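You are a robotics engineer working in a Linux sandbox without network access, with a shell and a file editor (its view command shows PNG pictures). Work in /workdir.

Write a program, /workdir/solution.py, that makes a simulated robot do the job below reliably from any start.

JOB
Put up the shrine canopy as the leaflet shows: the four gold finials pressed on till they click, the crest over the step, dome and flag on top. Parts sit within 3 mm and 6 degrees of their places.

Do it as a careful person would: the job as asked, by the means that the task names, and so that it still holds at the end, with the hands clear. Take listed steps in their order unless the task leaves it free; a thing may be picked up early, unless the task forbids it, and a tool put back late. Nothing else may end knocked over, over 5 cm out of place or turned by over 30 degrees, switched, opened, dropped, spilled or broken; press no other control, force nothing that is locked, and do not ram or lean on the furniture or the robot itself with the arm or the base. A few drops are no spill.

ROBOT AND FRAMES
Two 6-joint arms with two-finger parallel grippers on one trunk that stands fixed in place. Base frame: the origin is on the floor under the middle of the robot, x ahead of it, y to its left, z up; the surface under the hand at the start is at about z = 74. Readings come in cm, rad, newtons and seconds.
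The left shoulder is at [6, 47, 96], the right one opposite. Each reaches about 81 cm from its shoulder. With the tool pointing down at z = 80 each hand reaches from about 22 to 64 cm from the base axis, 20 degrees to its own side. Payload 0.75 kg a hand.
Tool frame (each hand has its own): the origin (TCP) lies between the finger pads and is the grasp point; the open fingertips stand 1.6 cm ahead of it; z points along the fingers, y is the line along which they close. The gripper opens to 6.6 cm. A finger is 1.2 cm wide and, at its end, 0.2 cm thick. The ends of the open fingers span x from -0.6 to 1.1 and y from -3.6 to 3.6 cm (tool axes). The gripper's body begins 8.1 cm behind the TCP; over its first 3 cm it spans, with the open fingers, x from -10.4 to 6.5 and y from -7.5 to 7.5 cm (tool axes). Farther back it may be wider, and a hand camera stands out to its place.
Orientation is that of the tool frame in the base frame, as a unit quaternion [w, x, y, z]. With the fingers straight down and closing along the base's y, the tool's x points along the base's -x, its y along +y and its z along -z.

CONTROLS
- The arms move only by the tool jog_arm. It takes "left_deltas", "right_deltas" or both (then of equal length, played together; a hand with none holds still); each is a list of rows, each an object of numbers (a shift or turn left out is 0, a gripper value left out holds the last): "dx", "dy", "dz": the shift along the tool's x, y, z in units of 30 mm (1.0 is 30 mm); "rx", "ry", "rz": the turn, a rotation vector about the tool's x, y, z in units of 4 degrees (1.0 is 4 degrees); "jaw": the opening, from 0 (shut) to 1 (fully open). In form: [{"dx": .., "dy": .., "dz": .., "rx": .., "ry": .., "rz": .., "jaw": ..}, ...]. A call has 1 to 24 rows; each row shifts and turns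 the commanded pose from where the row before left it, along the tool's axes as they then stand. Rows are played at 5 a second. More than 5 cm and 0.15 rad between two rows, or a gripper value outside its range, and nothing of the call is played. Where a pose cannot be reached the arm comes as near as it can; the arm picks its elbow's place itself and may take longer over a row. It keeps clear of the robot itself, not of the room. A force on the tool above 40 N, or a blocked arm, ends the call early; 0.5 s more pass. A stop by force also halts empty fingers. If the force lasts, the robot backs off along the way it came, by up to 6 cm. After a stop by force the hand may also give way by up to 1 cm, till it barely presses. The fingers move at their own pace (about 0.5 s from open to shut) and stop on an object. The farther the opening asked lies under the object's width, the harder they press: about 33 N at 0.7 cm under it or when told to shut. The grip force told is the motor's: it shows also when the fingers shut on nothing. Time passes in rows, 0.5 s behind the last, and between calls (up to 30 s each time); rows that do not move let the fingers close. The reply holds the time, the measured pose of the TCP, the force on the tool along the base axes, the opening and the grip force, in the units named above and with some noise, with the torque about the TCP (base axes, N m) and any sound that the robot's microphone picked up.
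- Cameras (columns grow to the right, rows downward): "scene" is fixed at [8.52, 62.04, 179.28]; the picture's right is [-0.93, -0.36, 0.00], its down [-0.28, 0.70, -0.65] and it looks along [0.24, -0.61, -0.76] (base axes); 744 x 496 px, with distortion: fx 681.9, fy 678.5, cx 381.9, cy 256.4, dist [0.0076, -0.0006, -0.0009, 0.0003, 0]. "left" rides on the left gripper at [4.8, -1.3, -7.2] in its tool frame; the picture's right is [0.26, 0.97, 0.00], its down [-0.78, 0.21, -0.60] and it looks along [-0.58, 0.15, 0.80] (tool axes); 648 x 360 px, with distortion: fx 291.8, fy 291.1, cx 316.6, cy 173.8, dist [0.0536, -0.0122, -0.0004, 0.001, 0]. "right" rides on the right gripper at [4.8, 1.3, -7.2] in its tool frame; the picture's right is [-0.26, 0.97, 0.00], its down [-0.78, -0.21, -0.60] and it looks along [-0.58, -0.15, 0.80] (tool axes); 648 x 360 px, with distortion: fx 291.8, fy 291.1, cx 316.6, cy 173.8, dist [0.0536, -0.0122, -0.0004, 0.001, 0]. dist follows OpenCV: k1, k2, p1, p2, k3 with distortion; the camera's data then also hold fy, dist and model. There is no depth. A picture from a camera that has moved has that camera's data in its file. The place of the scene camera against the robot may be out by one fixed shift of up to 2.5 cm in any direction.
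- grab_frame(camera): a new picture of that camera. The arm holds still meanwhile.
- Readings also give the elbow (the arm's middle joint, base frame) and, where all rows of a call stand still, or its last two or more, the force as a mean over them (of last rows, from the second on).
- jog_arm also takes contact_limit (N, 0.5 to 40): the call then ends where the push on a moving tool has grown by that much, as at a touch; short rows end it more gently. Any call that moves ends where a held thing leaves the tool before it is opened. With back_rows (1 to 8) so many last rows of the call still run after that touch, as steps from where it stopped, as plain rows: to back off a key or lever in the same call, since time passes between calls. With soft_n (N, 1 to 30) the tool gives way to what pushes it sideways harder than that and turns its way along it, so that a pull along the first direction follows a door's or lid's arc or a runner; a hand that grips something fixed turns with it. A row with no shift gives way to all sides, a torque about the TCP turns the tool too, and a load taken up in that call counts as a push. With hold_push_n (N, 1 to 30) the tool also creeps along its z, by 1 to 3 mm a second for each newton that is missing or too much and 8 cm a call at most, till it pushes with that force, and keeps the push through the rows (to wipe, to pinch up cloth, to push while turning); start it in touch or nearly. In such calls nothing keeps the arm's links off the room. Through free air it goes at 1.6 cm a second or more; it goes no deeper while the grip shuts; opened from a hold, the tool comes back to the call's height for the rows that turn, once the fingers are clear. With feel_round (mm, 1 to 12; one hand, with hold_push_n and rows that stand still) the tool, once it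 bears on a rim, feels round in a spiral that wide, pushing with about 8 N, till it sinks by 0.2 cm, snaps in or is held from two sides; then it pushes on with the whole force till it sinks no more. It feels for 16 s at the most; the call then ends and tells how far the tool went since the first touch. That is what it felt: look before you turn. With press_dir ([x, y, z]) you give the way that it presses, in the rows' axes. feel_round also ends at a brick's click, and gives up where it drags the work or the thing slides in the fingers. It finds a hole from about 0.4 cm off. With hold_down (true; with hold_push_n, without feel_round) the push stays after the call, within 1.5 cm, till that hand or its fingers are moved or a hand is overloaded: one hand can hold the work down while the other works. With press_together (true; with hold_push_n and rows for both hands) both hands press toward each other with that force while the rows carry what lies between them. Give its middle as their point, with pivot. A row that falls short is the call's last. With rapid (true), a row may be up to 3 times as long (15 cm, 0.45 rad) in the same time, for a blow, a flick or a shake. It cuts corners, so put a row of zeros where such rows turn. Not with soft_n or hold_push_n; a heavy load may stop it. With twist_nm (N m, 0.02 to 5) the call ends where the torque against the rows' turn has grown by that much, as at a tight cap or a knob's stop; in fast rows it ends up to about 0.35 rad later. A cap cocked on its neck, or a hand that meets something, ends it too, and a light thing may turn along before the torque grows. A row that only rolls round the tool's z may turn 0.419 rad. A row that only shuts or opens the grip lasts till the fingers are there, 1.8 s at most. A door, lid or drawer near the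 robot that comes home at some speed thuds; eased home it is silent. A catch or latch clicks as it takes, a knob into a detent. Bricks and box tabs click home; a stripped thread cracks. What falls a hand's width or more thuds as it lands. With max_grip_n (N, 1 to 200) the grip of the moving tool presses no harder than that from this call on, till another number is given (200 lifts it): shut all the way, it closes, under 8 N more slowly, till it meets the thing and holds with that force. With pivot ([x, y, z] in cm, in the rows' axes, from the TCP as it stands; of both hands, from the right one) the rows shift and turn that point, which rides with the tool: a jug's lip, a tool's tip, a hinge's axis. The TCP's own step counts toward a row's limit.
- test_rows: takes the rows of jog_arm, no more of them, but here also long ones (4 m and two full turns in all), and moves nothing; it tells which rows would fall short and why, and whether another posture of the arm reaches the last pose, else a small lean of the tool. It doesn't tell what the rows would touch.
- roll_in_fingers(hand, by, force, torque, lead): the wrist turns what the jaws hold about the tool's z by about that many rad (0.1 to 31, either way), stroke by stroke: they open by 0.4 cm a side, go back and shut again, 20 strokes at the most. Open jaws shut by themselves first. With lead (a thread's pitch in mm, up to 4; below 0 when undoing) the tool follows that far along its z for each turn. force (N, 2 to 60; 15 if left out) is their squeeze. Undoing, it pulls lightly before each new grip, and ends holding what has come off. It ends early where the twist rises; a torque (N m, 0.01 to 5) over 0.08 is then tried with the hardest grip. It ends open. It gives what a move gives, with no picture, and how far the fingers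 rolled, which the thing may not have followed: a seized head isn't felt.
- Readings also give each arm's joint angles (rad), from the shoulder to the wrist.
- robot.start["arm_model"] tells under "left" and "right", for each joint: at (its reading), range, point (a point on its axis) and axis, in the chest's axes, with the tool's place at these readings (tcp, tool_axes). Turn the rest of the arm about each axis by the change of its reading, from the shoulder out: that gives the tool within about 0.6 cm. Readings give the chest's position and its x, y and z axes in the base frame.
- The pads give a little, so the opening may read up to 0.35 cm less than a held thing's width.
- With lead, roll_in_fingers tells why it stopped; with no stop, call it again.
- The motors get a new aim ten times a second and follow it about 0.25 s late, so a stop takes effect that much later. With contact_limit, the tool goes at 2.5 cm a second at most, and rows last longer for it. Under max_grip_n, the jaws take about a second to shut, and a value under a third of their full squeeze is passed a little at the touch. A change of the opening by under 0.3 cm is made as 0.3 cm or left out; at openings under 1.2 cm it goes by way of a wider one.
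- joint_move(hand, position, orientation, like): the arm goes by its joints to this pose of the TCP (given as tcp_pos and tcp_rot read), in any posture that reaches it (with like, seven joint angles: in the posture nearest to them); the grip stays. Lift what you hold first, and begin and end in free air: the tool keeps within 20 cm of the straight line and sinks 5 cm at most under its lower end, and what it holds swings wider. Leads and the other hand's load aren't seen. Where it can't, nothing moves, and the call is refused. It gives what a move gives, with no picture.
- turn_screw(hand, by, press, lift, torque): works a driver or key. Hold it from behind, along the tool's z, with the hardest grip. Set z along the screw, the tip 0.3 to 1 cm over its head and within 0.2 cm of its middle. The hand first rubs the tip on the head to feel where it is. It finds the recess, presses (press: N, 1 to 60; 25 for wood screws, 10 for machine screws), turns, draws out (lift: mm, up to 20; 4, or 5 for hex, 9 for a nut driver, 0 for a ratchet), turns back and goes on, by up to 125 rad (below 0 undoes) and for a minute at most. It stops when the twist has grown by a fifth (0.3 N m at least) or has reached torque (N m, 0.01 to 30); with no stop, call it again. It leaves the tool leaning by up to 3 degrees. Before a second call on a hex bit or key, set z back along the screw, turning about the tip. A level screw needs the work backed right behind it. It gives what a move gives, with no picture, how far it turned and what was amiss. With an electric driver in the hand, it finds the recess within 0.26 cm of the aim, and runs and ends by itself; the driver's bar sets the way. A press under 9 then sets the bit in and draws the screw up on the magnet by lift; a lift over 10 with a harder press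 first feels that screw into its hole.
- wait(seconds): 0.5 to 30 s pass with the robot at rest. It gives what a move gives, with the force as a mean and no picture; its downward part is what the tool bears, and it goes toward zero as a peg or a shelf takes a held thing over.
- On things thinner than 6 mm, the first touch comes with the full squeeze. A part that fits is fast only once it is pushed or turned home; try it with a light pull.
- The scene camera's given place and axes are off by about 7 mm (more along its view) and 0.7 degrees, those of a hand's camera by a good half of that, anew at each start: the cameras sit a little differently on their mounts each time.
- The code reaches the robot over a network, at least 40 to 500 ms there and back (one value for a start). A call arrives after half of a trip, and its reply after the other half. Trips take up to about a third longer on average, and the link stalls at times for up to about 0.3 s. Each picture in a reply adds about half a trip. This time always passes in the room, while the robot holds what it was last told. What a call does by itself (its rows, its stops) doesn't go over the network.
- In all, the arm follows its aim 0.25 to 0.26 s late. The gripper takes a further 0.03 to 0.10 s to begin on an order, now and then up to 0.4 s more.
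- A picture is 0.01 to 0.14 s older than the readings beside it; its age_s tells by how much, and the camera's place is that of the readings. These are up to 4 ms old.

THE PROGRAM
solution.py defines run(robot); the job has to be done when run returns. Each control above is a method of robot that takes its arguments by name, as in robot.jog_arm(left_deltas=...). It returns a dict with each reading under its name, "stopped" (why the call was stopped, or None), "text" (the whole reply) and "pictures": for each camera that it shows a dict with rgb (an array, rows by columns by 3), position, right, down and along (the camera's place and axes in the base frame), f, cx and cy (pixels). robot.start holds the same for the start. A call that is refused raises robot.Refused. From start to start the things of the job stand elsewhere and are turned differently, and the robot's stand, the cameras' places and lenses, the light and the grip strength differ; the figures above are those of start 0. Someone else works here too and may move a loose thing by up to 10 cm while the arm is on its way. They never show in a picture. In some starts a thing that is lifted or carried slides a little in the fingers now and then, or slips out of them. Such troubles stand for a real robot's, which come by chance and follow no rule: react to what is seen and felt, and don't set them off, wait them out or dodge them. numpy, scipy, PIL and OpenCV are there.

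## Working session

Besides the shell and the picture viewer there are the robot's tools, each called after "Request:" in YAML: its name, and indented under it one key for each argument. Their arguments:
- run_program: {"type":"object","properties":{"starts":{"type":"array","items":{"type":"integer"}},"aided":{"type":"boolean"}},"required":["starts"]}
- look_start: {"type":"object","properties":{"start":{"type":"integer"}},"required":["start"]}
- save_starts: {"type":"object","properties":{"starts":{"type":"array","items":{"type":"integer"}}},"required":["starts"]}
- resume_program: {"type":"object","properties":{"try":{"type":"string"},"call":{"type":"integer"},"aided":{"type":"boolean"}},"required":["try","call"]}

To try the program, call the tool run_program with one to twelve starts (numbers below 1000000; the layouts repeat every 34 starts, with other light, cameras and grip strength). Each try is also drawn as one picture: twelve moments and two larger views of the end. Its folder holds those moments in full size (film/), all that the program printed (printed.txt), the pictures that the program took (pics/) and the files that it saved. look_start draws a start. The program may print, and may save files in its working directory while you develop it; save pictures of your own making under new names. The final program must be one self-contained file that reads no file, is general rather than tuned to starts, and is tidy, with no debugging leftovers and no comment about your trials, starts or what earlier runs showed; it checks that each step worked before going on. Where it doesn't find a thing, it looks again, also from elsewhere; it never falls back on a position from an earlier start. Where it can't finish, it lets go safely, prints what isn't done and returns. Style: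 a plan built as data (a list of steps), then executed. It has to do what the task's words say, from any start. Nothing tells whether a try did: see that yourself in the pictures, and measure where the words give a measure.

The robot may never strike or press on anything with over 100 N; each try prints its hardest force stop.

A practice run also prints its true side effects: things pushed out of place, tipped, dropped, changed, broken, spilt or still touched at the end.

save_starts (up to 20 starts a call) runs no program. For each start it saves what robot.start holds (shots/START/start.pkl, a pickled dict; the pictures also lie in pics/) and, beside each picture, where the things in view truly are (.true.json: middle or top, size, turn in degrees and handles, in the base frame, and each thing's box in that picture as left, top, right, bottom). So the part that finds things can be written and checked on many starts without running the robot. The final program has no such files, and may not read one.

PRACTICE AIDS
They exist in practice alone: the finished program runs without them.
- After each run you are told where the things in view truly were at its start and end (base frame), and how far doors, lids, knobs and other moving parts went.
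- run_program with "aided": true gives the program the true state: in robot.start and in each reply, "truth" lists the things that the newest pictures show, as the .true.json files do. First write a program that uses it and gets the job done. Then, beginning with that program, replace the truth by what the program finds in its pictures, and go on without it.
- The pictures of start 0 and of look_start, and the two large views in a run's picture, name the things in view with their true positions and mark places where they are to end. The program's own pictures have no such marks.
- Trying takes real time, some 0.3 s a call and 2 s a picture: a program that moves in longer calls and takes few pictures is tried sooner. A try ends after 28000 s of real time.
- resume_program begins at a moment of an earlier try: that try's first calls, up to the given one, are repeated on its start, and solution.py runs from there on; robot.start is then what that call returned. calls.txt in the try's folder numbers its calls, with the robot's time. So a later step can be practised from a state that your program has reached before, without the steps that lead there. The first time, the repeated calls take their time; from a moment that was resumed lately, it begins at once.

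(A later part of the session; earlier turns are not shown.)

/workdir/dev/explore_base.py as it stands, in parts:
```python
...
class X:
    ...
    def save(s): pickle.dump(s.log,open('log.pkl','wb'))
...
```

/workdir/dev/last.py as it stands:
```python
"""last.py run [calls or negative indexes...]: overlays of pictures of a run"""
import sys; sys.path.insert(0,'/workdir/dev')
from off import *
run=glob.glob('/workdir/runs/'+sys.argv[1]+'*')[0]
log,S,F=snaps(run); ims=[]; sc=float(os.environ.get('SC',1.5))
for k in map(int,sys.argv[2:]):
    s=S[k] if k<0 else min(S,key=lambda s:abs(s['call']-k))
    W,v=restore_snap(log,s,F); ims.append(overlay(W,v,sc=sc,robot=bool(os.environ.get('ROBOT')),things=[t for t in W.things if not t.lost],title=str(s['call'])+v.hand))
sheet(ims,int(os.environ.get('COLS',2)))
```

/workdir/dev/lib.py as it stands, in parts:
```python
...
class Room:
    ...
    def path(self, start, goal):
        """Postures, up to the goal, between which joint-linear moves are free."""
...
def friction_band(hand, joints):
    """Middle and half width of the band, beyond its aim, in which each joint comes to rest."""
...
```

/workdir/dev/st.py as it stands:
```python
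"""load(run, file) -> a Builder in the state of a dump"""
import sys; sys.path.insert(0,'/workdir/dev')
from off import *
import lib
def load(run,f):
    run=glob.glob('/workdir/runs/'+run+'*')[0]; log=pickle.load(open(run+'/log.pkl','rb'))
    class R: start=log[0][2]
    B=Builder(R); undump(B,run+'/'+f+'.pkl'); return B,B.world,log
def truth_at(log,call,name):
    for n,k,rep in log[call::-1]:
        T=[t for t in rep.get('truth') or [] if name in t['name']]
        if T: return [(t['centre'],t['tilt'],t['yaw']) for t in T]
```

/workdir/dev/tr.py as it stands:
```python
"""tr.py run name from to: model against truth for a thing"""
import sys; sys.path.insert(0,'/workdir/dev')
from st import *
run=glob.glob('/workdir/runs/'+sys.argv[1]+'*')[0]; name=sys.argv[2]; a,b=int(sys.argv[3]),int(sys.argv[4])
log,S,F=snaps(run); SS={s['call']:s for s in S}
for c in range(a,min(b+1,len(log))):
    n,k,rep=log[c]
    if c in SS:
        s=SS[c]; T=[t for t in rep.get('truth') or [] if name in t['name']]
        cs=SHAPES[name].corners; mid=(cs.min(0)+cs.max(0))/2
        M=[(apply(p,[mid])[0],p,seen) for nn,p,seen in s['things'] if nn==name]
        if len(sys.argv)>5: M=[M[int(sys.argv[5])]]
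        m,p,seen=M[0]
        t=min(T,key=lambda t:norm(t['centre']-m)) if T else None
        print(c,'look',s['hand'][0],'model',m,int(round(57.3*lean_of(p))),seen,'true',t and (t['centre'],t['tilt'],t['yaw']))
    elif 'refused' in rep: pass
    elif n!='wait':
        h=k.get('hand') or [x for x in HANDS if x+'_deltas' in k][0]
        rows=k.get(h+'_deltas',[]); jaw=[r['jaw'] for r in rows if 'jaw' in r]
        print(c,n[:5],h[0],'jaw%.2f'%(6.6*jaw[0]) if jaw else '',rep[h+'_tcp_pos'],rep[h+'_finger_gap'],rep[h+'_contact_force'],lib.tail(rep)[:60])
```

```bash
cd /workdir && python3 - <<'EOF'
import sys; sys.path.insert(0,'/workdir/dev')
from st import *
import re
Z=[]
for r in sorted(glob.glob('runs/02[457]*')):
    first=False
    for l in open(r+'/log.txt'):
        if ' cost ' in l and 'spot' not in l: first=True; nm=l.split()[1]
        if ' tip ' in l and first:
            first=False; v=[float(x) for x in l.split('[')[1].split(']')[0].split()]; Z.append(v)
            if v[2]<1.1: print(r[-8:],l.split()[0],nm,v)
Z=np.array(Z); print(len(Z),np.percentile(Z[:,2],[0,2,10,50,90,100]))
# joint error after joint_move followed by wait
E=[]
for r in sorted(glob.glob('runs/027*')):
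    log=pickle.load(open(r+'/log.pkl','rb')); last=log[0][2]
    for i,(n,k,rep) in enumerate(log[:-1]):
        if n=='joint_move' and 'refused' not in rep and log[i+1][0]=='wait':
            h=k['hand']; aim=np.delete(k['like'],2); b=np.delete(last[h+'_joint angles'],2); a=np.delete(log[i+1][2][h+'_joint angles'],2)
            mid,half=friction_band(h,a); E.append(np.r_[(a-aim-mid)/half,aim-b,half])
        if 'clock' in rep: last=rep
E=np.array(E); np.save('tmp/E.npy',E)
for j in (0,1,2,4):
    print('joint',j)
    for lo,hi in ((-9,-.5),(-.5,-.2),(-.2,-.1),(-.1,-.05),(-.05,-.02),(-.02,0),(0,.02),(.02,.05),(.05,.1),(.1,.2),(.2,.5),(.5,9)):
        m=(E[:,6+j]>lo)&(E[:,6+j]<=hi)
        if m.sum()>3: print('  ',lo,hi,m.sum(),np.percentile(E[m,j],[2,15,50,85,98]))
EOF
```

```text
_start10 1431 flag [-0.0, -0.02, -0.02]
7_start4 601 finial [-0.06, -0.13, -0.42]
7_start4 968 flag [0.28, 0.09, 0.13]
7_start8 243 railing [-0.07, 0.47, 1.01]
174 [-0.42  1.15  1.59  1.86  2.14  2.82]
joint 0
   -9 -0.5 193 [-1.24 -0.02  1.02  2.22  3.22]
   -0.5 -0.2 135 [-1.03  0.2   1.13  1.92  2.59]
   -0.2 -0.1 40 [-0.17  0.49  1.22  1.67  2.53]
   -0.1 -0.05 28 [-0.76  0.52  1.33  1.81  1.98]
   -0.05 -0.02 30 [-0.86  0.62  1.05  1.73  2.38]
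   -0.02 0 84 [-0.12  0.41  0.87  1.53  2.22]
   0 0.02 87 [-1.84 -1.51 -0.78 -0.17  0.65]
   0.02 0.05 32 [-2.07 -1.76 -1.16 -0.2   0.53]
   0.05 0.1 31 [-2.19 -1.65 -1.14 -0.18  1.28]
   0.1 0.2 47 [-2.12 -1.94 -1.3  -0.79 -0.42]
   0.2 0.5 157 [-2.53 -1.88 -1.08 -0.4   0.53]
   0.5 9 153 [-2.39 -1.85 -1.22 -0.67 -0.07]
joint 1
   -9 -0.5 189 [0.67 0.75 0.88 1.05 1.26]
   -0.5 -0.2 77 [0.59 0.71 0.89 1.03 1.22]
   -0.2 -0.1 54 [0.62 0.84 0.97 1.07 1.16]
   -0.1 -0.05 58 [0.72 0.82 0.95 1.06 1.11]
   -0.05 -0.02 20 [-0.06  0.73  0.91  1.02  1.12]
   -0.02 0 4 [-0.95 -0.91 -0.82 -0.64 -0.53]
   0 0.02 37 [-1.05 -1.02 -0.94 -0.89 -0.81]
   0.02 0.05 60 [-1.11 -1.04 -0.94 -0.86 -0.76]
   0.05 0.1 75 [-1.13 -1.03 -0.94 -0.83  0.9 ]
   0.1 0.2 73 [-1.14 -1.05 -0.95 -0.86 -0.69]
   0.2 0.5 185 [-1.12 -1.02 -0.95 -0.83 -0.71]
   0.5 9 185 [-1.12 -1.05 -0.94 -0.85 -0.78]
joint 2
   -9 -0.5 105 [0.1  0.62 1.11 1.71 2.18]
   -0.5 -0.2 178 [-0.17  0.6   1.14  1.64  2.23]
   -0.2 -0.1 75 [-0.61  0.59  1.23  1.52  2.17]
   -0.1 -0.05 52 [-0.36  0.74  1.06  1.59  2.08]
   -0.05 -0.02 53 [-0.83  0.45  0.96  1.34  1.62]
   -0.02 0 19 [-0.38  0.03  0.6   0.98  1.3 ]
   0 0.02 23 [-1.48 -1.14 -0.91 -0.41  0.88]
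   0.02 0.05 42 [-1.79 -1.25 -0.93 -0.77 -0.65]
   0.05 0.1 66 [-2.01 -1.36 -0.99 -0.57  0.21]
   0.1 0.2 115 [-1.85 -1.48 -1.06 -0.62  0.01]
   0.2 0.5 172 [-1.6  -1.37 -1.06 -0.77 -0.52]
   0.5 9 117 [-1.76 -1.46 -1.14 -0.78 -0.51]
joint 4
   -9 -0.5 167 [-0.84  0.28  1.08  1.98  3.06]
   -0.5 -0.2 173 [-0.85 -0.12  1.01  1.96  2.7 ]
   -0.2 -0.1 130 [-0.94 -0.01  1.04  2.01  2.87]
   -0.1 -0.05 52 [-0.56  0.36  1.13  2.    2.99]
   -0.05 -0.02 24 [-0.81  0.45  0.89  1.94  3.25]
   -0.02 0 38 [-1.72  0.    0.9   1.58  2.21]
   0 0.02 22 [-1.77 -1.31 -0.19  0.96  2.24]
   0.02 0.05 27 [-2.01 -1.3  -0.35 -0.06  0.72]
   0.05 0.1 43 [-2.22 -1.04 -0.44  0.46  0.91]
   0.1 0.2 58 [-2.53 -1.82 -0.67  0.24  1.67]
   0.2 0.5 141 [-2.49 -1.31 -0.69 -0.14  0.59]
   0.5 9 142 [-1.91 -1.47 -0.83 -0.11  0.63]
```

```bash
cd /workdir && awk '$1>=700 && $1<=900' runs/027_start7/log.txt | grep -v REFUSED | cut -c1-190; echo;  awk '$1>=700 && $1<=745' runs/027_start10/log.txt | grep -v REFUSED | cut -c1-190
```

```text
 700       press  [-0.13  0.01 -0.8 ] [2.7, 1.3, 8.8] [([47.4, -27.0, 91.9], 3)]
 701       press  [-0.23  0.2  -0.9 ] [3.1, 1.5, 13.2] [([47.6, -27.0, 91.8], 3)]
 702 TEXT jog_arm heard: snap
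 702       press heard: snap [-0.13  0.18 -1.02] [6.7, 3.8, 17.3] [([47.6, -27.1, 91.7], 1)]
 707    seated [-0.04  0.01  0.06  0.43 -1.    0.07] 27/54 3/7 [([47.5, -27.1, 91.7], 0)]
 707 == front right finial t 934.4 cpu 121
 707 finial right 53 cost 1.8 15.0 [-0.13 -0.13  2.03]
 732    tip [-0.2  -0.16  1.86] rot [-4.85  8.64 -0.32] [-1.1, -0.7, 0.7] 20/29 7/15 21/26 27/27
 735    tip [ 0.13 -0.06  1.08] rot [-0.12  0.05 -0.07] [-10.5, -6.6, -2.8] 20/32 7/20 34/37 29/30
 741    tip [-0.06 -0.07  0.05] rot [-1.44  0.71 -0.05] [9.5, 4.1, 18.0] 21/32 4/13 31/36 29/29
 744    tip [ 0.32  0.35 -0.19] rot [-0.64 -0.53 -0.28] [4.7, 1.1, 14.0] 31/32 1/9 10/30 23/29
 744       press  [ 0.32  0.35 -0.19] [4.7, 1.1, 14.0] [([35.3, -27.0, 92.5], 19)]
 745       press  [ 0.24  0.28 -0.55] [-8.8, -6.8, 15.2] [([35.4, -26.9, 92.1], 20)]
 746       press  [ 0.05 -0.01 -0.67] [-7.6, -6.3, 18.3] [([35.6, -26.7, 92.1], 19)]
 747       press  [-0.11 -0.19 -1.13] [-5.3, -3.2, 19.1] [([35.9, -26.6, 92.1], 12)]
 748       press  [-0.1  -0.2  -1.16] [4.9, 2.0, 30.5] [([35.9, -26.5, 92.1], 11)]
 752 TEXT jog_arm stopped in row 2 (right hand): the held thing left the tool; the commanded pose is now the measured one
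 752 !! TROUBLE stopped in row 2 (right hand): the held thing left the tool; the commanded pose is now the measured one | fit bring run press jaws call
 768    confirm finial [False, False]
 786    confirm finial [None, False, None, True]
 786 finial right 374 cost 1.6 0.0 [0.   0.   2.05]
 806    tip [0.19 0.05 2.03] rot [ 0.35 -0.09  0.54] [-4.1, -3.2, 0.1] 18/34 9/20 64/83 26/29
 809    tip [-0.01 -0.02  1.13] rot [ 0.04 -0.11  0.32] [1.8, 1.7, 4.5] 16/32 9/15 58/68 25/26
 815    tip [0.14 0.23 0.04] rot [-0.54 -1.36  0.24] [3.9, 1.5, 15.9] 18/34 7/11 55/65 26/27
 819    tip [0.1  0.09 1.04] rot [-0.04 -0.42  0.13] [-10.1, -5.2, -1.9] 16/27 7/16 51/66 29/29
 825    tip [ 0.07 -0.03 -0.21] rot [-0.3  -1.14  0.5 ] [2.9, 0.6, 4.8] 15/30 7/10 40/55 29/29
 825       press  [ 0.07 -0.03 -0.21] [2.9, 0.6, 4.8] [([35.6, -26.9, 92.4], 2)]
 826       press  [-0.07 -0.   -0.76] [1.1, 0.9, 5.1] [([35.5, -26.9, 91.9], 2)]
 827       press  [ 0.07 -0.05 -0.84] [3.6, 1.3, 14.4] [([35.6, -26.8, 91.8], 3)]
 828 TEXT jog_arm heard: snap
 828       press heard: snap [ 0.2  -0.09 -0.93] [5.5, 3.5, 20.6] [([35.7, -26.8, 91.7], 1)]
 833    seated [-0.1   0.28 -0.09  3.77  0.18  0.05] 29/45 7/26 [([35.7, -26.8, 91.7], 0)]
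 833 == back left finial t 1118.1 cpu 155
 833 finial right 173 cost 2.1 30.0 [ 0.3  -0.17  1.96]
 860    tip [-0.08  0.03  2.07] rot [-0.05  0.91  0.11] [8.3, 5.9, -1.6] 34/59 10/24 29/31 0/0
 863    tip [ 0.04 -0.22  1.99] rot [1.09 2.63 0.15] [3.4, 1.4, 5.3] 29/61 15/20 30/32 0/0
 867    tip [-0.27  0.02  0.6 ] rot [1.65 3.58 0.75] [2.5, 2.9, 13.1] 4/49 5/15 26/28 0/0
 867 !! TROUBLE the finial is not where it was | fit bring run enter measure insist
 880    confirm finial [None, None, None, None]
 880    spots 695 58 [1.17 1.35 1.39 1.51 1.72]
 880    spot costs [1.17 1.32 1.38 1.41 1.52 1.76 2.45 3.11]
 899    confirm finial [True, True]
 899 finial right 156 cost 1.9 30.0 [ 0.25 -0.25  1.96]

 701    tip [ 0.09 -0.31  0.32] rot [-5.62 -0.63 -0.25] [12.2, -14.9, 1.9] 31/35 11/18 10/10 71/71
 704    tip [ 0.05 -0.27 -0.87] rot [-8.19 -0.88 -0.71] [15.7, -19.3, 1.8] 29/33 6/18 8/9 58/60
 704       press  [ 0.05 -0.27 -0.87] [15.7, -19.3, 1.8] [([52.3, -6.5, 91.9], 4)]
 705       press  [-0.12 -0.12 -0.92] [14.9, -18.1, 3.9] [([52.2, -6.3, 91.9], 4)]
 706       press  [-0.01 -0.11 -0.93] [14.0, -16.3, 3.4] [([52.3, -6.2, 91.9], 4)]
 707       press  [ 0.01  0.06 -0.95] [12.9, -14.5, 4.7] [([52.2, -6.0, 91.9], 5)]
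 708       press  [ 0.05  0.05 -0.93] [6.3, -8.0, 5.5] [([52.2, -6.0, 91.9], 5)]
 709       press  [ 0.14 -0.05 -0.9 ] [6.1, -7.1, 6.0] [([52.3, -6.1, 91.9], 5)]
 710       press  [ 0.18 -0.15 -0.96] [11.2, -11.2, 8.5] [([52.4, -6.2, 91.8], 6)]
 711       press  [ 0.13 -0.07 -0.96] [12.2, -14.3, 11.2] [([52.3, -6.1, 91.8], 6)]
 712       press  [ 0.07 -0.07 -0.96] [12.0, -13.8, 12.4] [([52.2, -6.1, 91.8], 6)]
 713       press  [ 0.04 -0.07 -0.94] [11.6, -11.9, 13.3] [([52.2, -6.0, 91.8], 7)]
 714       press  [ 0.03 -0.09 -0.95] [11.6, -12.9, 14.3] [([52.2, -6.1, 91.8], 7)]
 715       press  [ 0.04 -0.12 -0.94] [11.2, -13.6, 16.3] [([52.2, -6.0, 91.8], 7)]
 716       press  [ 0.05 -0.07 -0.92] [11.6, -11.5, 16.9] [([52.1, -6.0, 91.8], 7)]
 717       press  [ 0.04 -0.08 -0.92] [10.5, -12.3, 21.1] [([52.1, -6.0, 91.8], 7)]
 718       press  [ 0.04 -0.1  -0.89] [12.7, -13.0, 27.1] [([52.1, -6.0, 91.9], 7)]
 719       press  [ 0.   -0.08 -0.81] [13.7, -15.4, 29.4] [([52.1, -6.0, 92.0], 8)]
 723       press  [-0.11 -0.05 -0.69] [-16.9, 19.7, -0.1] [([52.3, -6.2, 92.0], 8)]
 724       press  [-0.07 -0.19 -0.71] [0.8, -2.7, 7.2] [([52.3, -6.3, 91.9], 8)]
 725       press  [-0.   -0.34 -0.81] [12.6, -16.7, 12.0] [([52.4, -6.4, 91.8], 6)]
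 726       press  [-0.03 -0.14 -0.8 ] [13.7, -17.5, 13.7] [([52.3, -6.2, 91.8], 7)]
 727       press  [ 0.02 -0.15 -0.78] [13.5, -17.1, 15.4] [([52.3, -6.1, 91.8], 7)]
 728       press  [ 0.04 -0.09 -0.79] [12.7, -16.7, 16.7] [([52.3, -6.1, 91.8], 7)]
 729       press  [ 0.05 -0.01 -0.78] [12.2, -16.5, 17.6] [([52.2, -6.0, 91.8], 7)]
 730       press  [ 0.09 -0.07 -0.77] [12.7, -15.0, 18.9] [([52.3, -6.0, 91.8], 6)]
 731       press  [ 0.11 -0.09 -0.77] [11.4, -14.5, 20.5] [([52.3, -6.0, 91.8], 6)]
 732       press  [ 0.13 -0.14 -0.78] [12.1, -15.0, 21.6] [([52.3, -6.0, 91.8], 6)]
 733       press  [ 0.1  -0.13 -0.76] [14.4, -16.0, 23.8] [([52.2, -5.9, 91.8], 6)]
 734       press  [ 0.08 -0.08 -0.75] [14.0, -16.4, 25.1] [([52.2, -5.9, 91.8], 6)]
 735       press  [ 0.08 -0.14 -0.76] [15.7, -17.0, 26.6] [([52.2, -5.9, 91.8], 6)]
 736 TEXT jog_arm stopped in row 4 (left hand): the held thing left the tool; the commanded pose is now the measured one
 736 !! TROUBLE stopped in row 4 (left hand): the held thing left the tool; the commanded pose is now the measured one | fit bring run press push relax play call
```

```bash
cd /workdir && awk '$1>=660 && $1<=704' runs/027_start10/log.txt | grep -v REFUSED | cut -c1-190;  awk '$1>=737 && $1<=1200' runs/027_start10/log.txt | grep -v "REFUSED\|   press" | cut -c1-170; python3 dev/tr.py 027_start10 finial 686 704 0
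```

```text
 661    tip [ 0.04 -0.12 -1.41] rot [0.1  0.26 0.07] [8.5, 10.4, 0.0] 87/131 136/138 29/33 67/72
 664    tip [ 0.02 -0.07 -1.94] rot [0.14 0.05 0.31] [-10.2, -12.1, 2.6] 80/124 122/136 27/37 56/64
 668    seated [-0.   -0.09  0.04  0.13 -0.01  0.11] 128/168 154/177 [([46.3, 0.5, 90.7], 0)]
 668 == back right finial t 797.6 cpu 106
 668 finial left 329 cost 3.9 45.0 [-0.13  0.48  1.84]
 692    tip [-0.26  0.11  2.15] rot [ 4.13  3.56 -0.25] [-8.3, 8.7, -0.2] 28/31 20/21 17/17 100/102
 695    tip [ 0.19 -0.07  1.12] rot [-1.75  0.53  0.44] [19.2, -21.2, 1.0] 16/32 14/17 12/12 95/98
 701    tip [ 0.09 -0.31  0.32] rot [-5.62 -0.63 -0.25] [12.2, -14.9, 1.9] 31/35 11/18 10/10 71/71
 704    tip [ 0.05 -0.27 -0.87] rot [-8.19 -0.88 -0.71] [15.7, -19.3, 1.8] 29/33 6/18 8/9 58/60
 704       press  [ 0.05 -0.27 -0.87] [15.7, -19.3, 1.8] [([52.3, -6.5, 91.9], 4)]
 852 !! TROUBLE the finial is nowhere to be seen | recover find
 858    relocated finial 2.6000000000000014 [52.6  -6.79 90.05] 16.590780146195712
 863    confirm finial [True, None, None, None]
 863 finial right 394 cost 3.9 30.0 [-0.34  0.09  1.96]
 881    tip [-0.13 -0.08  1.77] rot [ 0.95  5.19 -0.48] [1.8, 1.1, 3.6] 27/44 0/0 56/63 0/0
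 884    tip [-0.03 -0.15  1.07] rot [ 0.05  0.46 -0.01] [12.0, 11.0, -1.6] 20/42 0/0 54/60 0/0
 890    tip [-0.06 -0.01  0.37] rot [-0.66 -0.16 -0.56] [4.5, 3.9, 4.0] 23/41 0/0 38/46 0/0
 893    tip [ 0.06 -0.   -0.19] rot [-0.79 -0.91 -0.56] [2.3, 2.4, 5.3] 23/40 0/0 30/45 0/0
 900 TEXT jog_arm heard: snap
 905    seated [ 0.03 -0.04  0.04 -0.46 -1.5  -0.1 ] 34/70 0/0 [([52.4, -6.6, 91.7], 0)]
 905 == front right finial t 1146.3 cpu 149
 905 finial left 360 cost 2.5 30.0 [-0.25  0.25  1.96]
 926    tip [ 0.12 -0.06  1.79] rot [-0.12  0.07 -0.11] [1.8, -2.1, 2.9] 38/56 20/35 53/89 130/165
 929    tip [ 0.05 -0.04  1.05] rot [-0.03  0.27 -0.08] [7.3, -10.6, 3.2] 32/56 19/30 59/81 133/165
 934    tip [ 0.07 -0.06  0.04] rot [-0.31  0.04  0.06] [5.1, -8.7, 3.4] 22/54 22/32 37/62 125/170
 937    tip [-0.06  0.1  -0.57] rot [0.43 0.88 0.09] [5.8, -10.0, 4.4] 21/54 16/31 29/53 120/163
 945 TEXT jog_arm heard: snap
 950    seated [-0.07  0.04  0.11 -0.83  1.07  0.16] 32/64 23/44 [([40.7, -7.0, 91.7], 0)]
 950 == back left finial t 1205.8 cpu 154
 950 finial left 86 cost 1.9 15.0 [-0.05 -0.17  2.03]
 973    tip [ 0.09 -0.13  1.83] rot [-0.87 -0.41 -0.06] [-8.8, 7.9, -1.9] 33/49 7/8 38/56 58/63
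 976    tip [-0.07  0.    1.12] rot [-0.09 -0.01  0.14] [19.8, -15.4, 3.1] 28/42 8/11 32/46 55/59
 980    tip [-0.   -0.05 -0.07] rot [ 0.75 -0.21  0.33] [15.6, -13.5, 3.4] 25/41 11/11 27/33 50/58
 983    tip [ 0.01 -0.14 -0.45] rot [ 0.76 -0.03  0.45] [14.7, -11.1, 1.8] 22/50 8/11 26/30 51/53
 995 TEXT jog_arm heard: snap
1000    seated [-0.01  0.02  0.13 -0.34  0.88  0.14] 29/58 19/32 [([52.0, 8.2, 91.7], 0)]
1000 == front left finial t 1271.1 cpu 158
1000 finial left 102 cost 0.9 0.0 [0.   0.   2.05]
1024    tip [-0.06 -0.01  1.9 ] rot [-0.33  0.42  0.04] [-4.7, 5.4, -1.2] 20/30 9/20 61/73 0/1
1027    tip [ 0.02 -0.02  0.99] rot [-0.08  0.28 -0.03] [8.1, -10.0, 3.0] 18/31 3/15 60/76 0/0
1031    tip [ 0.   -0.09 -0.31] rot [-0.33  0.23 -0.1 ] [6.6, -7.8, 3.2] 7/30 7/11 60/74 0/0
1036 TEXT jog_arm heard: snap
1041    seated [ 0.01  0.    0.09  1.58 -1.22  0.02] 17/43 14/26 [([40.1, 7.8, 91.7], 0)]
1041 == crest t 1323.6 cpu 162
1041 crest right 10 cost 1.1 15.0 [ 0.1  -0.    2.29]
1064    tip [0.45 0.23 2.44] rot [-1.38  6.77  4.06] [-1.8, -3.4, 0.9] 11/20 35/47 91/127 33/65
1067    tip [-0.18  0.25  1.14] rot [0.   9.11 0.15] [9.3, 11.4, -1.4] 2/18 25/40 60/105 29/65
1073    tip [-0.35  0.11 -0.28] rot [ 1.14 10.85  0.15] [9.1, 10.4, 3.5] 4/17 14/31 56/85 35/56
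1076    tip [-0.46  0.12 -0.48] rot [ 1.05 13.07  0.37] [10.4, 12.3, 6.2] 4/15 16/21 56/84 34/57
1079    tip [-0.32  0.09 -0.46] rot [ 0.86 13.27  0.61] [8.3, 12.3, 4.9] 3/13 17/23 48/82 23/58
1082    tip [-0.18  0.05 -0.47] rot [ 0.45 13.33  0.71] [10.7, 14.3, 3.8] 1/11 20/23 40/77 23/54
1085    tip [-0.11  0.03 -0.48] rot [-0.1  13.42  0.23] [10.7, 16.2, 4.5] 0/10 20/25 45/74 11/47
1088    tip [ 0.2  -0.    0.02] rot [ 0.76  0.03 -0.05] [-8.9, -13.2, 2.3] 0/10 16/23 39/75 23/51
1091    tip [ 0.16  0.04 -0.08] rot [1.11 0.5  0.45] [-6.1, -7.5, 7.9] 1/11 16/20 37/72 19/48
1094    tip [-0.13  0.15 -0.3 ] rot [1.86 3.83 0.83] [0.9, 2.5, 16.2] 0/10 13/17 43/77 12/51
1097    tip [-0.31  0.15 -0.64] rot [2.3  7.83 1.57] [3.6, 6.1, 23.4] 0/10 12/14 44/77 10/47
1100    tip [-0.57 -0.05 -0.75] rot [3.03 9.39 1.59] [6.6, 7.6, 25.5] 5/9 11/14 44/75 13/53
1101 !! TROUBLE the crest sticks | fit bring run lower
1113    tip [-0.18  0.42  1.96] rot [ 5.71 10.66 -1.51] [-4.9, -4.9, -0.2] 4/19 28/33 54/94 137/196
1113 !! TROUBLE the crest has shifted in the fingers | fit bring run approach
686 joint l  [51.91, -6.41, 95.0] 1.91 [-16.0, 17.0, -2.5] 
688 look l model [43.32 39.94 77.68] 1 (0, 0) true ([43.6, 40.0, 77.7], 0, -85.0)
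689 joint r  [45.25, -15.0, 102.47] 6.6 [-9.8, -7.0, -4.3] 
691 look l model [43.32 39.94 77.68] 1 (0, 0) true ([43.6, 40.0, 77.7], 0, -85.0)
692 look r model [43.38 39.95 77.68] 1 (7, 8) true ([43.6, 40.0, 77.7], 0, -85.0)
693 jog_a l  [52.18, -6.34, 94.09] 1.91 [19.2, -21.2, 1.0] 
694 look l model [43.38 39.95 77.68] 1 (0, 0) true ([43.6, 40.0, 77.7], 0, -85.0)
695 look r model [43.39 39.95 77.68] 1 (5, 6) true ([43.6, 40.0, 77.7], 0, -85.0)
696 jog_a l  [51.94, -6.33, 93.59] 1.91 [17.6, -19.1, -0.6] 
697 jog_a l  [51.94, -6.34, 93.63] 1.91 [1.7, -1.2, -3.7] 
698 jog_a l  [51.96, -6.37, 93.72] 1.91 [7.3, -9.3, -0.9] 
699 jog_a l  [52.06, -6.48, 93.38] 1.91 [12.2, -14.9, 1.9] 
700 look l model [43.39 39.95 77.68] 1 (0, 0) true ([43.6, 40.0, 77.7], 0, -85.0)
701 look r model [43.39 39.95 77.68] 1 (0, 2) true ([43.6, 40.0, 77.7], 0, -85.0)
702 jog_a l  [51.85, -6.25, 92.26] 1.91 [15.7, -19.3, 1.8] 
703 look l model [43.39 39.95 77.68] 1 (0, 0) true ([43.6, 40.0, 77.7], 0, -85.0)
704 look r model [43.39 39.96 77.68] 1 (0, 0) true ([43.6, 40.0, 77.7], 0, -85.0)
```

```bash
cd /workdir && SC=1.3 python3 dev/last.py 027_start7 740 741 814 815
```

```text
(no output)
```

View /workdir/tmp/m1.png

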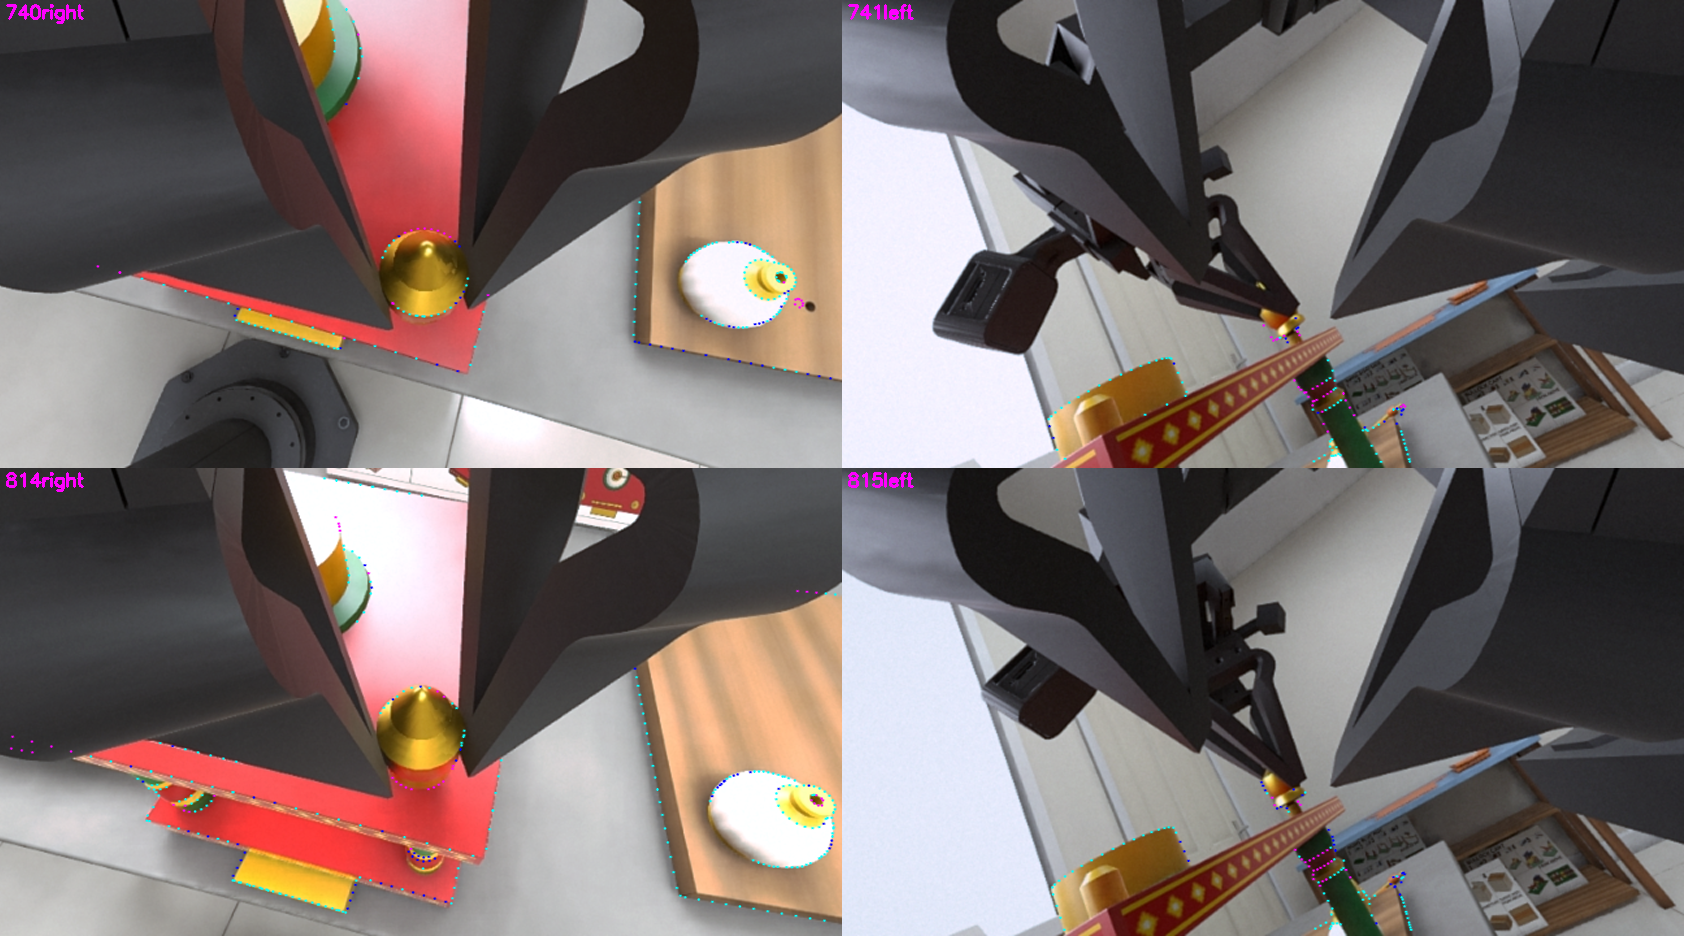

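```bash
cd /workdir && awk '$1>=1020' runs/027_start2/log.txt | grep -v "REFUSED\|   press" | cut -c1-170 | head -12; python3 dev/tr.py 027_start2 flag 1018 1050
```

```text
1048 TEXT jog_arm stopped in row 2 (right hand): the held thing left the tool; the commanded pose is now the measured one
1048 !! TROUBLE stopped in row 2 (right hand): the held thing left the tool; the commanded pose is now the measured one | fit bring fetch hand_over grip jaws call
1049 TEXT jog_arm heard: thud
1064    confirm flag [True, True]
1064    pull left inf [59.56 -9.31 74.05] [0.22 0.97 0.11] 2.0
1064 !! TROUBLE no hand can reach the flag | fit bring fetch take pull_nearer
1064    pull left inf [59.56 -9.31 74.05] [0.22 0.97 0.11] 2.0
1064 !! TROUBLE no hand can reach the flag | fit bring fetch take pull_nearer
1064    pull left inf [59.56 -9.31 74.05] [0.22 0.97 0.11] 2.0
1064 !! TROUBLE no hand can reach the flag | fit bring fetch take pull_nearer
1064    pull left inf [59.56 -9.31 74.05] [0.22 0.97 0.11] 2.0
1064 !! TROUBLE no hand can reach the flag | fit bring fetch take pull_nearer
1018 joint r  [58.27, -34.12, 87.93] 2.1 [-12.4, -3.9, 2.0] 
1019 joint r  [51.8, -56.62, 81.17] 2.1 [-15.1, 4.5, 1.5] 
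1021 look r model [ 49.   -56.39  74.33] 94 (73, 83) true ([49.6, -55.7, 74.4], 96, -118.0)
1022 jog_a r  [51.64, -56.18, 78.33] 2.1 [3.1, -2.6, 3.9] 
1023 look r model [ 49.   -56.4   74.33] 94 (73, 89) true ([49.6, -55.7, 74.4], 96, -118.0)
1024 jog_a r  [51.44, -55.76, 76.36] 2.1 [3.9, -2.0, 3.9] 
1025 jog_a r jaw0.00 [51.48, -55.67, 76.37] 1.03 [5.1, -2.6, 9.1] 
1026 jog_a r  [51.27, -55.55, 79.52] 1.03 [-2.0, 1.6, -7.4] 
1027 look r model [ 48.72 -56.23  77.45] 92 (44, 61) true ([49.3, -55.5, 77.5], 89, -119.0)
1028 joint r  [61.23, -31.57, 88.97] 1.03 [-9.8, -4.0, -3.1] 
1029 joint r  [50.08, 2.17, 103.14] 1.03 [2.6, 3.3, -4.1] 
1031 look r model [ 50.66   2.76 100.77] 108 (38, 61) true ([50.6, 3.6, 100.6], 108, -124.0)
1032 joint l  [50.92, 36.99, 101.78] 3.49 [-0.2, 0.7, 3.9] 
1033 joint l  [48.46, 11.47, 99.2] 3.49 [2.9, -1.1, 3.9] 
1035 look l model [ 50.69   3.04 101.05] 108 (22, 47) true ([50.6, 3.7, 101.0], 108, -123.0)
1036 jog_a l jaw2.00 [48.37, 11.43, 99.17] 1.99 [3.2, -1.2, 4.9] 
1037 joint l  [45.32, 16.82, 108.13] 1.99 [-0.1, -1.7, -5.0] 
1038 joint l  [50.83, 12.58, 102.92] 1.99 [-11.4, 5.0, -0.3] 
1040 look l model [ 50.71   3.13 101.37] 107 (54, 59) true ([50.6, 3.7, 101.4], 108, -123.0)
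1041 jog_a l  [51.46, 9.8, 102.65] 1.99 [-11.3, 6.3, 0.7] 
1042 jog_a l  [51.7, 9.65, 102.88] 1.99 [-11.1, 5.4, -0.2] 
1043 jog_a l  [51.7, 9.64, 102.85] 1.99 [-7.5, 3.5, -0.6] 
1044 look l model [ 50.73   3.14 101.54] 107 (58, 64) true ([50.6, 3.7, 101.6], 108, -124.0)
1045 jog_a l  [51.98, 7.89, 102.5] 1.99 [-12.4, 6.0, 1.1] 
1046 jog_a l  [52.07, 7.76, 102.7] 1.99 [-11.5, 7.2, -0.5] 
1047 jog_a l  [52.07, 7.75, 102.7] 1.99 [-6.8, 3.1, 0.0] 
1048 jog_a l jaw0.00 [52.3, 7.88, 102.5] 0.34 [-4.6, 1.6, -0.5] stopped in row 2 (right hand): the held thing left the tool;
1049 jog_a l jaw1.84 [52.3, 7.88, 102.5] 1.84 [-1.9, -0.4, 0.8] heard: thud
1050 joint r  [48.5, -31.75, 108.66] 0.0 [13.1, 6.6, 4.3] 
```

```bash
cd /workdir && awk '$1>=215 && $1<=330' runs/027_start2/log.txt | grep -v "REFUSED\|   press" | cut -c1-170; echo; awk '$1>=165 && $1<=275' runs/027_start10/log.txt | grep -v "REFUSED\|   press" | cut -c1-170;  echo; awk '$1>=490 && $1<=520' runs/027_start1/log.txt | cut -c1-170; python3 dev/tr.py 027_start1 roof 492 506
```

```text
 221    tip [-0.29  0.02  1.68] rot [ 0.02 -7.25  0.02] [1.0, 0.9, 2.9] 32/38 27/65 121/131 117/131
 224    tip [0.19 0.09 0.96] rot [ 0.03 -6.82 -0.2 ] [-7.2, 10.9, 3.1] 25/30 32/69 116/122 116/130
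 228    tip [ 0.37 -0.25 -0.05] rot [-0.19 -6.93 -0.37] [-7.5, 8.4, 7.1] 34/38 36/75 128/132 80/94
 232    tip [ 0.28 -0.15  1.04] rot [ 0.03 -6.94  0.04] [-0.2, 1.0, 3.3] 38/39 35/65 121/127 104/121
 238    tip [ 0.16 -0.01 -0.64] rot [-0.3  -6.77 -0.21] [1.1, -4.0, 3.5] 26/28 35/65 108/108 88/110
 241    tip [ 0.06  0.06 -0.76] rot [-0.33 -6.76 -0.21] [2.8, -4.9, 2.3] 24/28 38/59 110/111 84/97
 244    tip [ 0.05  0.06 -0.78] rot [-0.42 -6.9  -0.22] [5.2, -7.3, 2.5] 28/29 40/60 106/107 83/97
 247    tip [ 0.06  0.06 -0.9 ] rot [-0.39 -6.79 -0.6 ] [8.1, -8.4, 0.8] 25/27 35/58 97/98 85/103
 250    tip [-0.04  0.04 -0.7 ] rot [-0.08 -0.12 -0.2 ] [-5.2, 8.1, -0.5] 23/28 37/60 83/84 90/108
 253    tip [ 0.02 -0.07 -1.38] rot [-0.57 -0.38 -0.11] [-7.3, 11.1, 4.6] 40/47 41/76 76/77 89/100
 257    seated [-0.01  0.04  0.61  0.11 -0.4   0.26] 23/24 26/75 [([42.1, 8.1, 78.0], 0)]
 266    confirm railing [True, True]
 266 !! TROUBLE the railing does not sit in its place | fit bring
 266 railing left 0 cost 0.1 0.0 [0.  0.  2.9]
 270 !! TROUBLE the railing is not where it was | fit bring fetch take pick reach_for insist
 275    confirm plinth [True, True]
 280    confirm railing [None, True, True]
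 280 railing left 0 cost 0.1 0.0 [0.  0.  2.9]
 299    tip [ 0.07 -0.1   1.6 ] rot [-0.16 -7.07 -0.08] [-4.8, 6.6, 1.0] 22/29 34/56 70/71 139/152
 302    tip [0.28 0.06 0.94] rot [ 0.13 -6.82  0.1 ] [-11.4, 11.5, 1.5] 27/40 45/69 69/75 139/152
 306    tip [ 0.59 -0.32 -0.  ] rot [-0.34 -6.82  0.03] [-2.2, 1.0, 7.4] 25/40 54/76 56/56 109/118
 310    tip [0.4  0.06 1.22] rot [-0.15 -7.15  0.12] [0.1, -0.2, -1.5] 31/39 51/66 78/85 143/153
 316    tip [ 0.37 -0.19  0.  ] rot [-0.92 -7.81  0.04] [2.2, -3.5, 7.3] 23/39 47/68 63/63 119/131
 320    tip [ 0.22 -0.08  1.01] rot [-0.24 -6.99 -0.15] [-6.9, 8.2, 1.2] 22/32 42/71 71/72 143/154
 324    tip [ 0.62 -0.32 -0.02] rot [-0.68 -7.26 -0.44] [3.2, -3.6, 9.0] 27/38 57/74 67/68 105/119
 328    tip [0.49 0.04 1.11] rot [-0.1  -7.15 -0.05] [2.9, -3.2, 4.2] 37/42 54/73 80/88 133/148

 169 == back screen t 260.8 cpu 70
 169 screen left 27 cost 5.1 45.0 [-5.25  0.    7.95]
 194    tip [-0.01 -0.04  1.89] rot [-0.1  -5.71  0.12] [13.0, -5.6, -5.2] 12/16 53/68 112/129 156/156
 197    tip [0.23 0.17 0.86] rot [-0.15 -4.88 -0.01] [-14.5, 8.4, 2.8] 9/13 55/70 101/119 146/146
 201    tip [ 0.54  0.12 -0.1 ] rot [ 0.16 -5.29 -0.04] [0.2, 1.0, 4.0] 13/16 50/66 103/120 117/118
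 204    tip [ 0.47 -0.02 -0.59] rot [ 0.23 -5.21 -0.23] [4.6, -1.0, 3.6] 9/12 39/57 98/118 119/119
 207    tip [-0.22  0.25 -1.12] rot [ 2.71 -3.25  0.58] [9.6, -5.8, 1.6] 7/11 38/52 93/111 101/103
 210    tip [-0.18  0.25 -0.75] rot [ 0.18 -0.46  0.05] [-13.9, 9.4, 2.8] 7/37 38/48 91/109 126/129
 213    tip [-0.16  0.28 -1.52] rot [-0.03  0.2   0.47] [-7.1, 6.9, 2.6] 7/7 41/54 80/98 125/127
 217    seated [-0.04 -0.06 -0.29  0.29  0.79 -1.  ] 34/49 35/56 [([52.4, 0.6, 81.5], 0)]
 224    confirm screen [True, True]
 224 !! TROUBLE the screen does not sit in its place | fit bring
 224 screen left 16 cost 2.2 30.0 [-3.4  0.   7.6]
 242    tip [0.08 0.13 1.97] rot [ 0.79 -6.83  0.9 ] [14.0, -9.6, -3.4] 7/19 38/62 94/99 157/157
 245    tip [0.12 0.09 0.82] rot [-0.1  -4.55 -0.06] [-18.2, 12.2, 0.0] 12/23 49/66 100/105 138/139
 251    tip [0.53 0.19 0.  ] rot [-0.07 -4.66 -0.53] [-3.7, 3.5, 4.4] 13/21 70/80 107/111 127/127
 255    tip [0.17 0.05 0.95] rot [ 0.15 -4.66  0.08] [18.9, -14.2, -3.0] 11/19 53/65 98/106 146/146
 261    tip [0.41 0.1  0.15] rot [ 1.04 -5.34  0.14] [8.5, -5.7, -0.6] 13/26 63/74 108/108 128/128
 264    tip [0.57 0.25 0.03] rot [ 1.5  -5.88  0.14] [11.4, -6.7, 2.7] 12/23 65/73 102/106 133/134
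 268    tip [ 0.13 -0.04  0.95] rot [-0.09 -4.67 -0.23] [-17.5, 11.8, -1.0] 12/18 54/65 90/92 141/142
 274    tip [ 0.3   0.1  -0.13] rot [ 0.04 -4.72  0.  ] [5.8, -3.6, 2.3] 11/24 61/72 98/102 124/124

 490    tip [-0.08  0.   -0.56] rot [ 0.08 -0.42  0.93] [-0.2, -0.6, 4.0] 76/99 85/93 278/330 277/324
 493    tip [ 0.    0.02 -1.32] rot [-0.04 -0.09  0.61] [2.2, -0.6, 7.3] 72/96 93/105 264/319 276/319
 497    seated [-0.   -0.01  0.08 -0.24  0.03 -0.17] 71/89 91/106 [([35.9, 6.9, 83.2], 0)]
 497 == roof t 533.0 cpu 95
 497 roof right 64 cost 0.4 15.0 [ 0.16 -0.16  3.47]
 503 !! TROUBLE the roof has moved | fit bring fetch take pick reach_for
 503 roof right 64 cost 0.4 15.0 [ 0.16 -0.16  3.47]
492 look r model [ 61.56 -26.76  77.76] 0 (30, 30) true ([62.0, -26.5, 77.7], 0, -90.0)
493 jog_a l  [51.87, 8.03, 91.09] 2.03 [16.4, -12.9, 0.4] 
494 look l model [ 61.56 -26.76  77.76] 0 (13, 13) true ([62.0, -26.5, 77.7], 0, -90.0)
495 look r model [ 61.56 -26.76  77.76] 0 (30, 30) true ([62.0, -26.5, 77.7], 0, -90.0)
496 jog_a l  [51.84, 8.0, 90.94] 2.03 [6.5, -4.8, -1.0] 
497 jog_a l  [51.94, 7.92, 90.76] 2.03 [14.6, -11.7, 2.2] 
498 jog_a l  [51.73, 8.12, 89.86] 2.04 [18.6, -15.4, 1.9] 
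499 jog_a l  [51.76, 8.1, 89.88] 2.03 [5.5, -3.8, -0.5] 
500 look l model [ 61.56 -26.76  77.76] 0 (13, 13) true ([62.0, -26.5, 77.7], 0, -90.0)
501 look r model [ 61.56 -26.76  77.76] 0 (28, 28) true ([62.0, -26.5, 77.7], 0, -90.0)
502 jog_a l  [51.81, 8.0, 89.88] 2.04 [14.8, -12.0, 2.5] 
503 look l model [ 61.56 -26.76  77.76] 0 (11, 11) true ([62.0, -26.5, 77.7], 0, -90.0)
504 look r model [ 61.56 -26.75  77.76] 0 (28, 28) true ([62.0, -26.5, 77.7], 0, -90.0)
505 jog_a l  [51.71, 8.01, 91.88] 2.03 [-2.2, 0.8, -7.4] 
506 jog_a l  [51.79, 8.05, 90.83] 2.03 [-15.4, 14.0, -0.7] 
```

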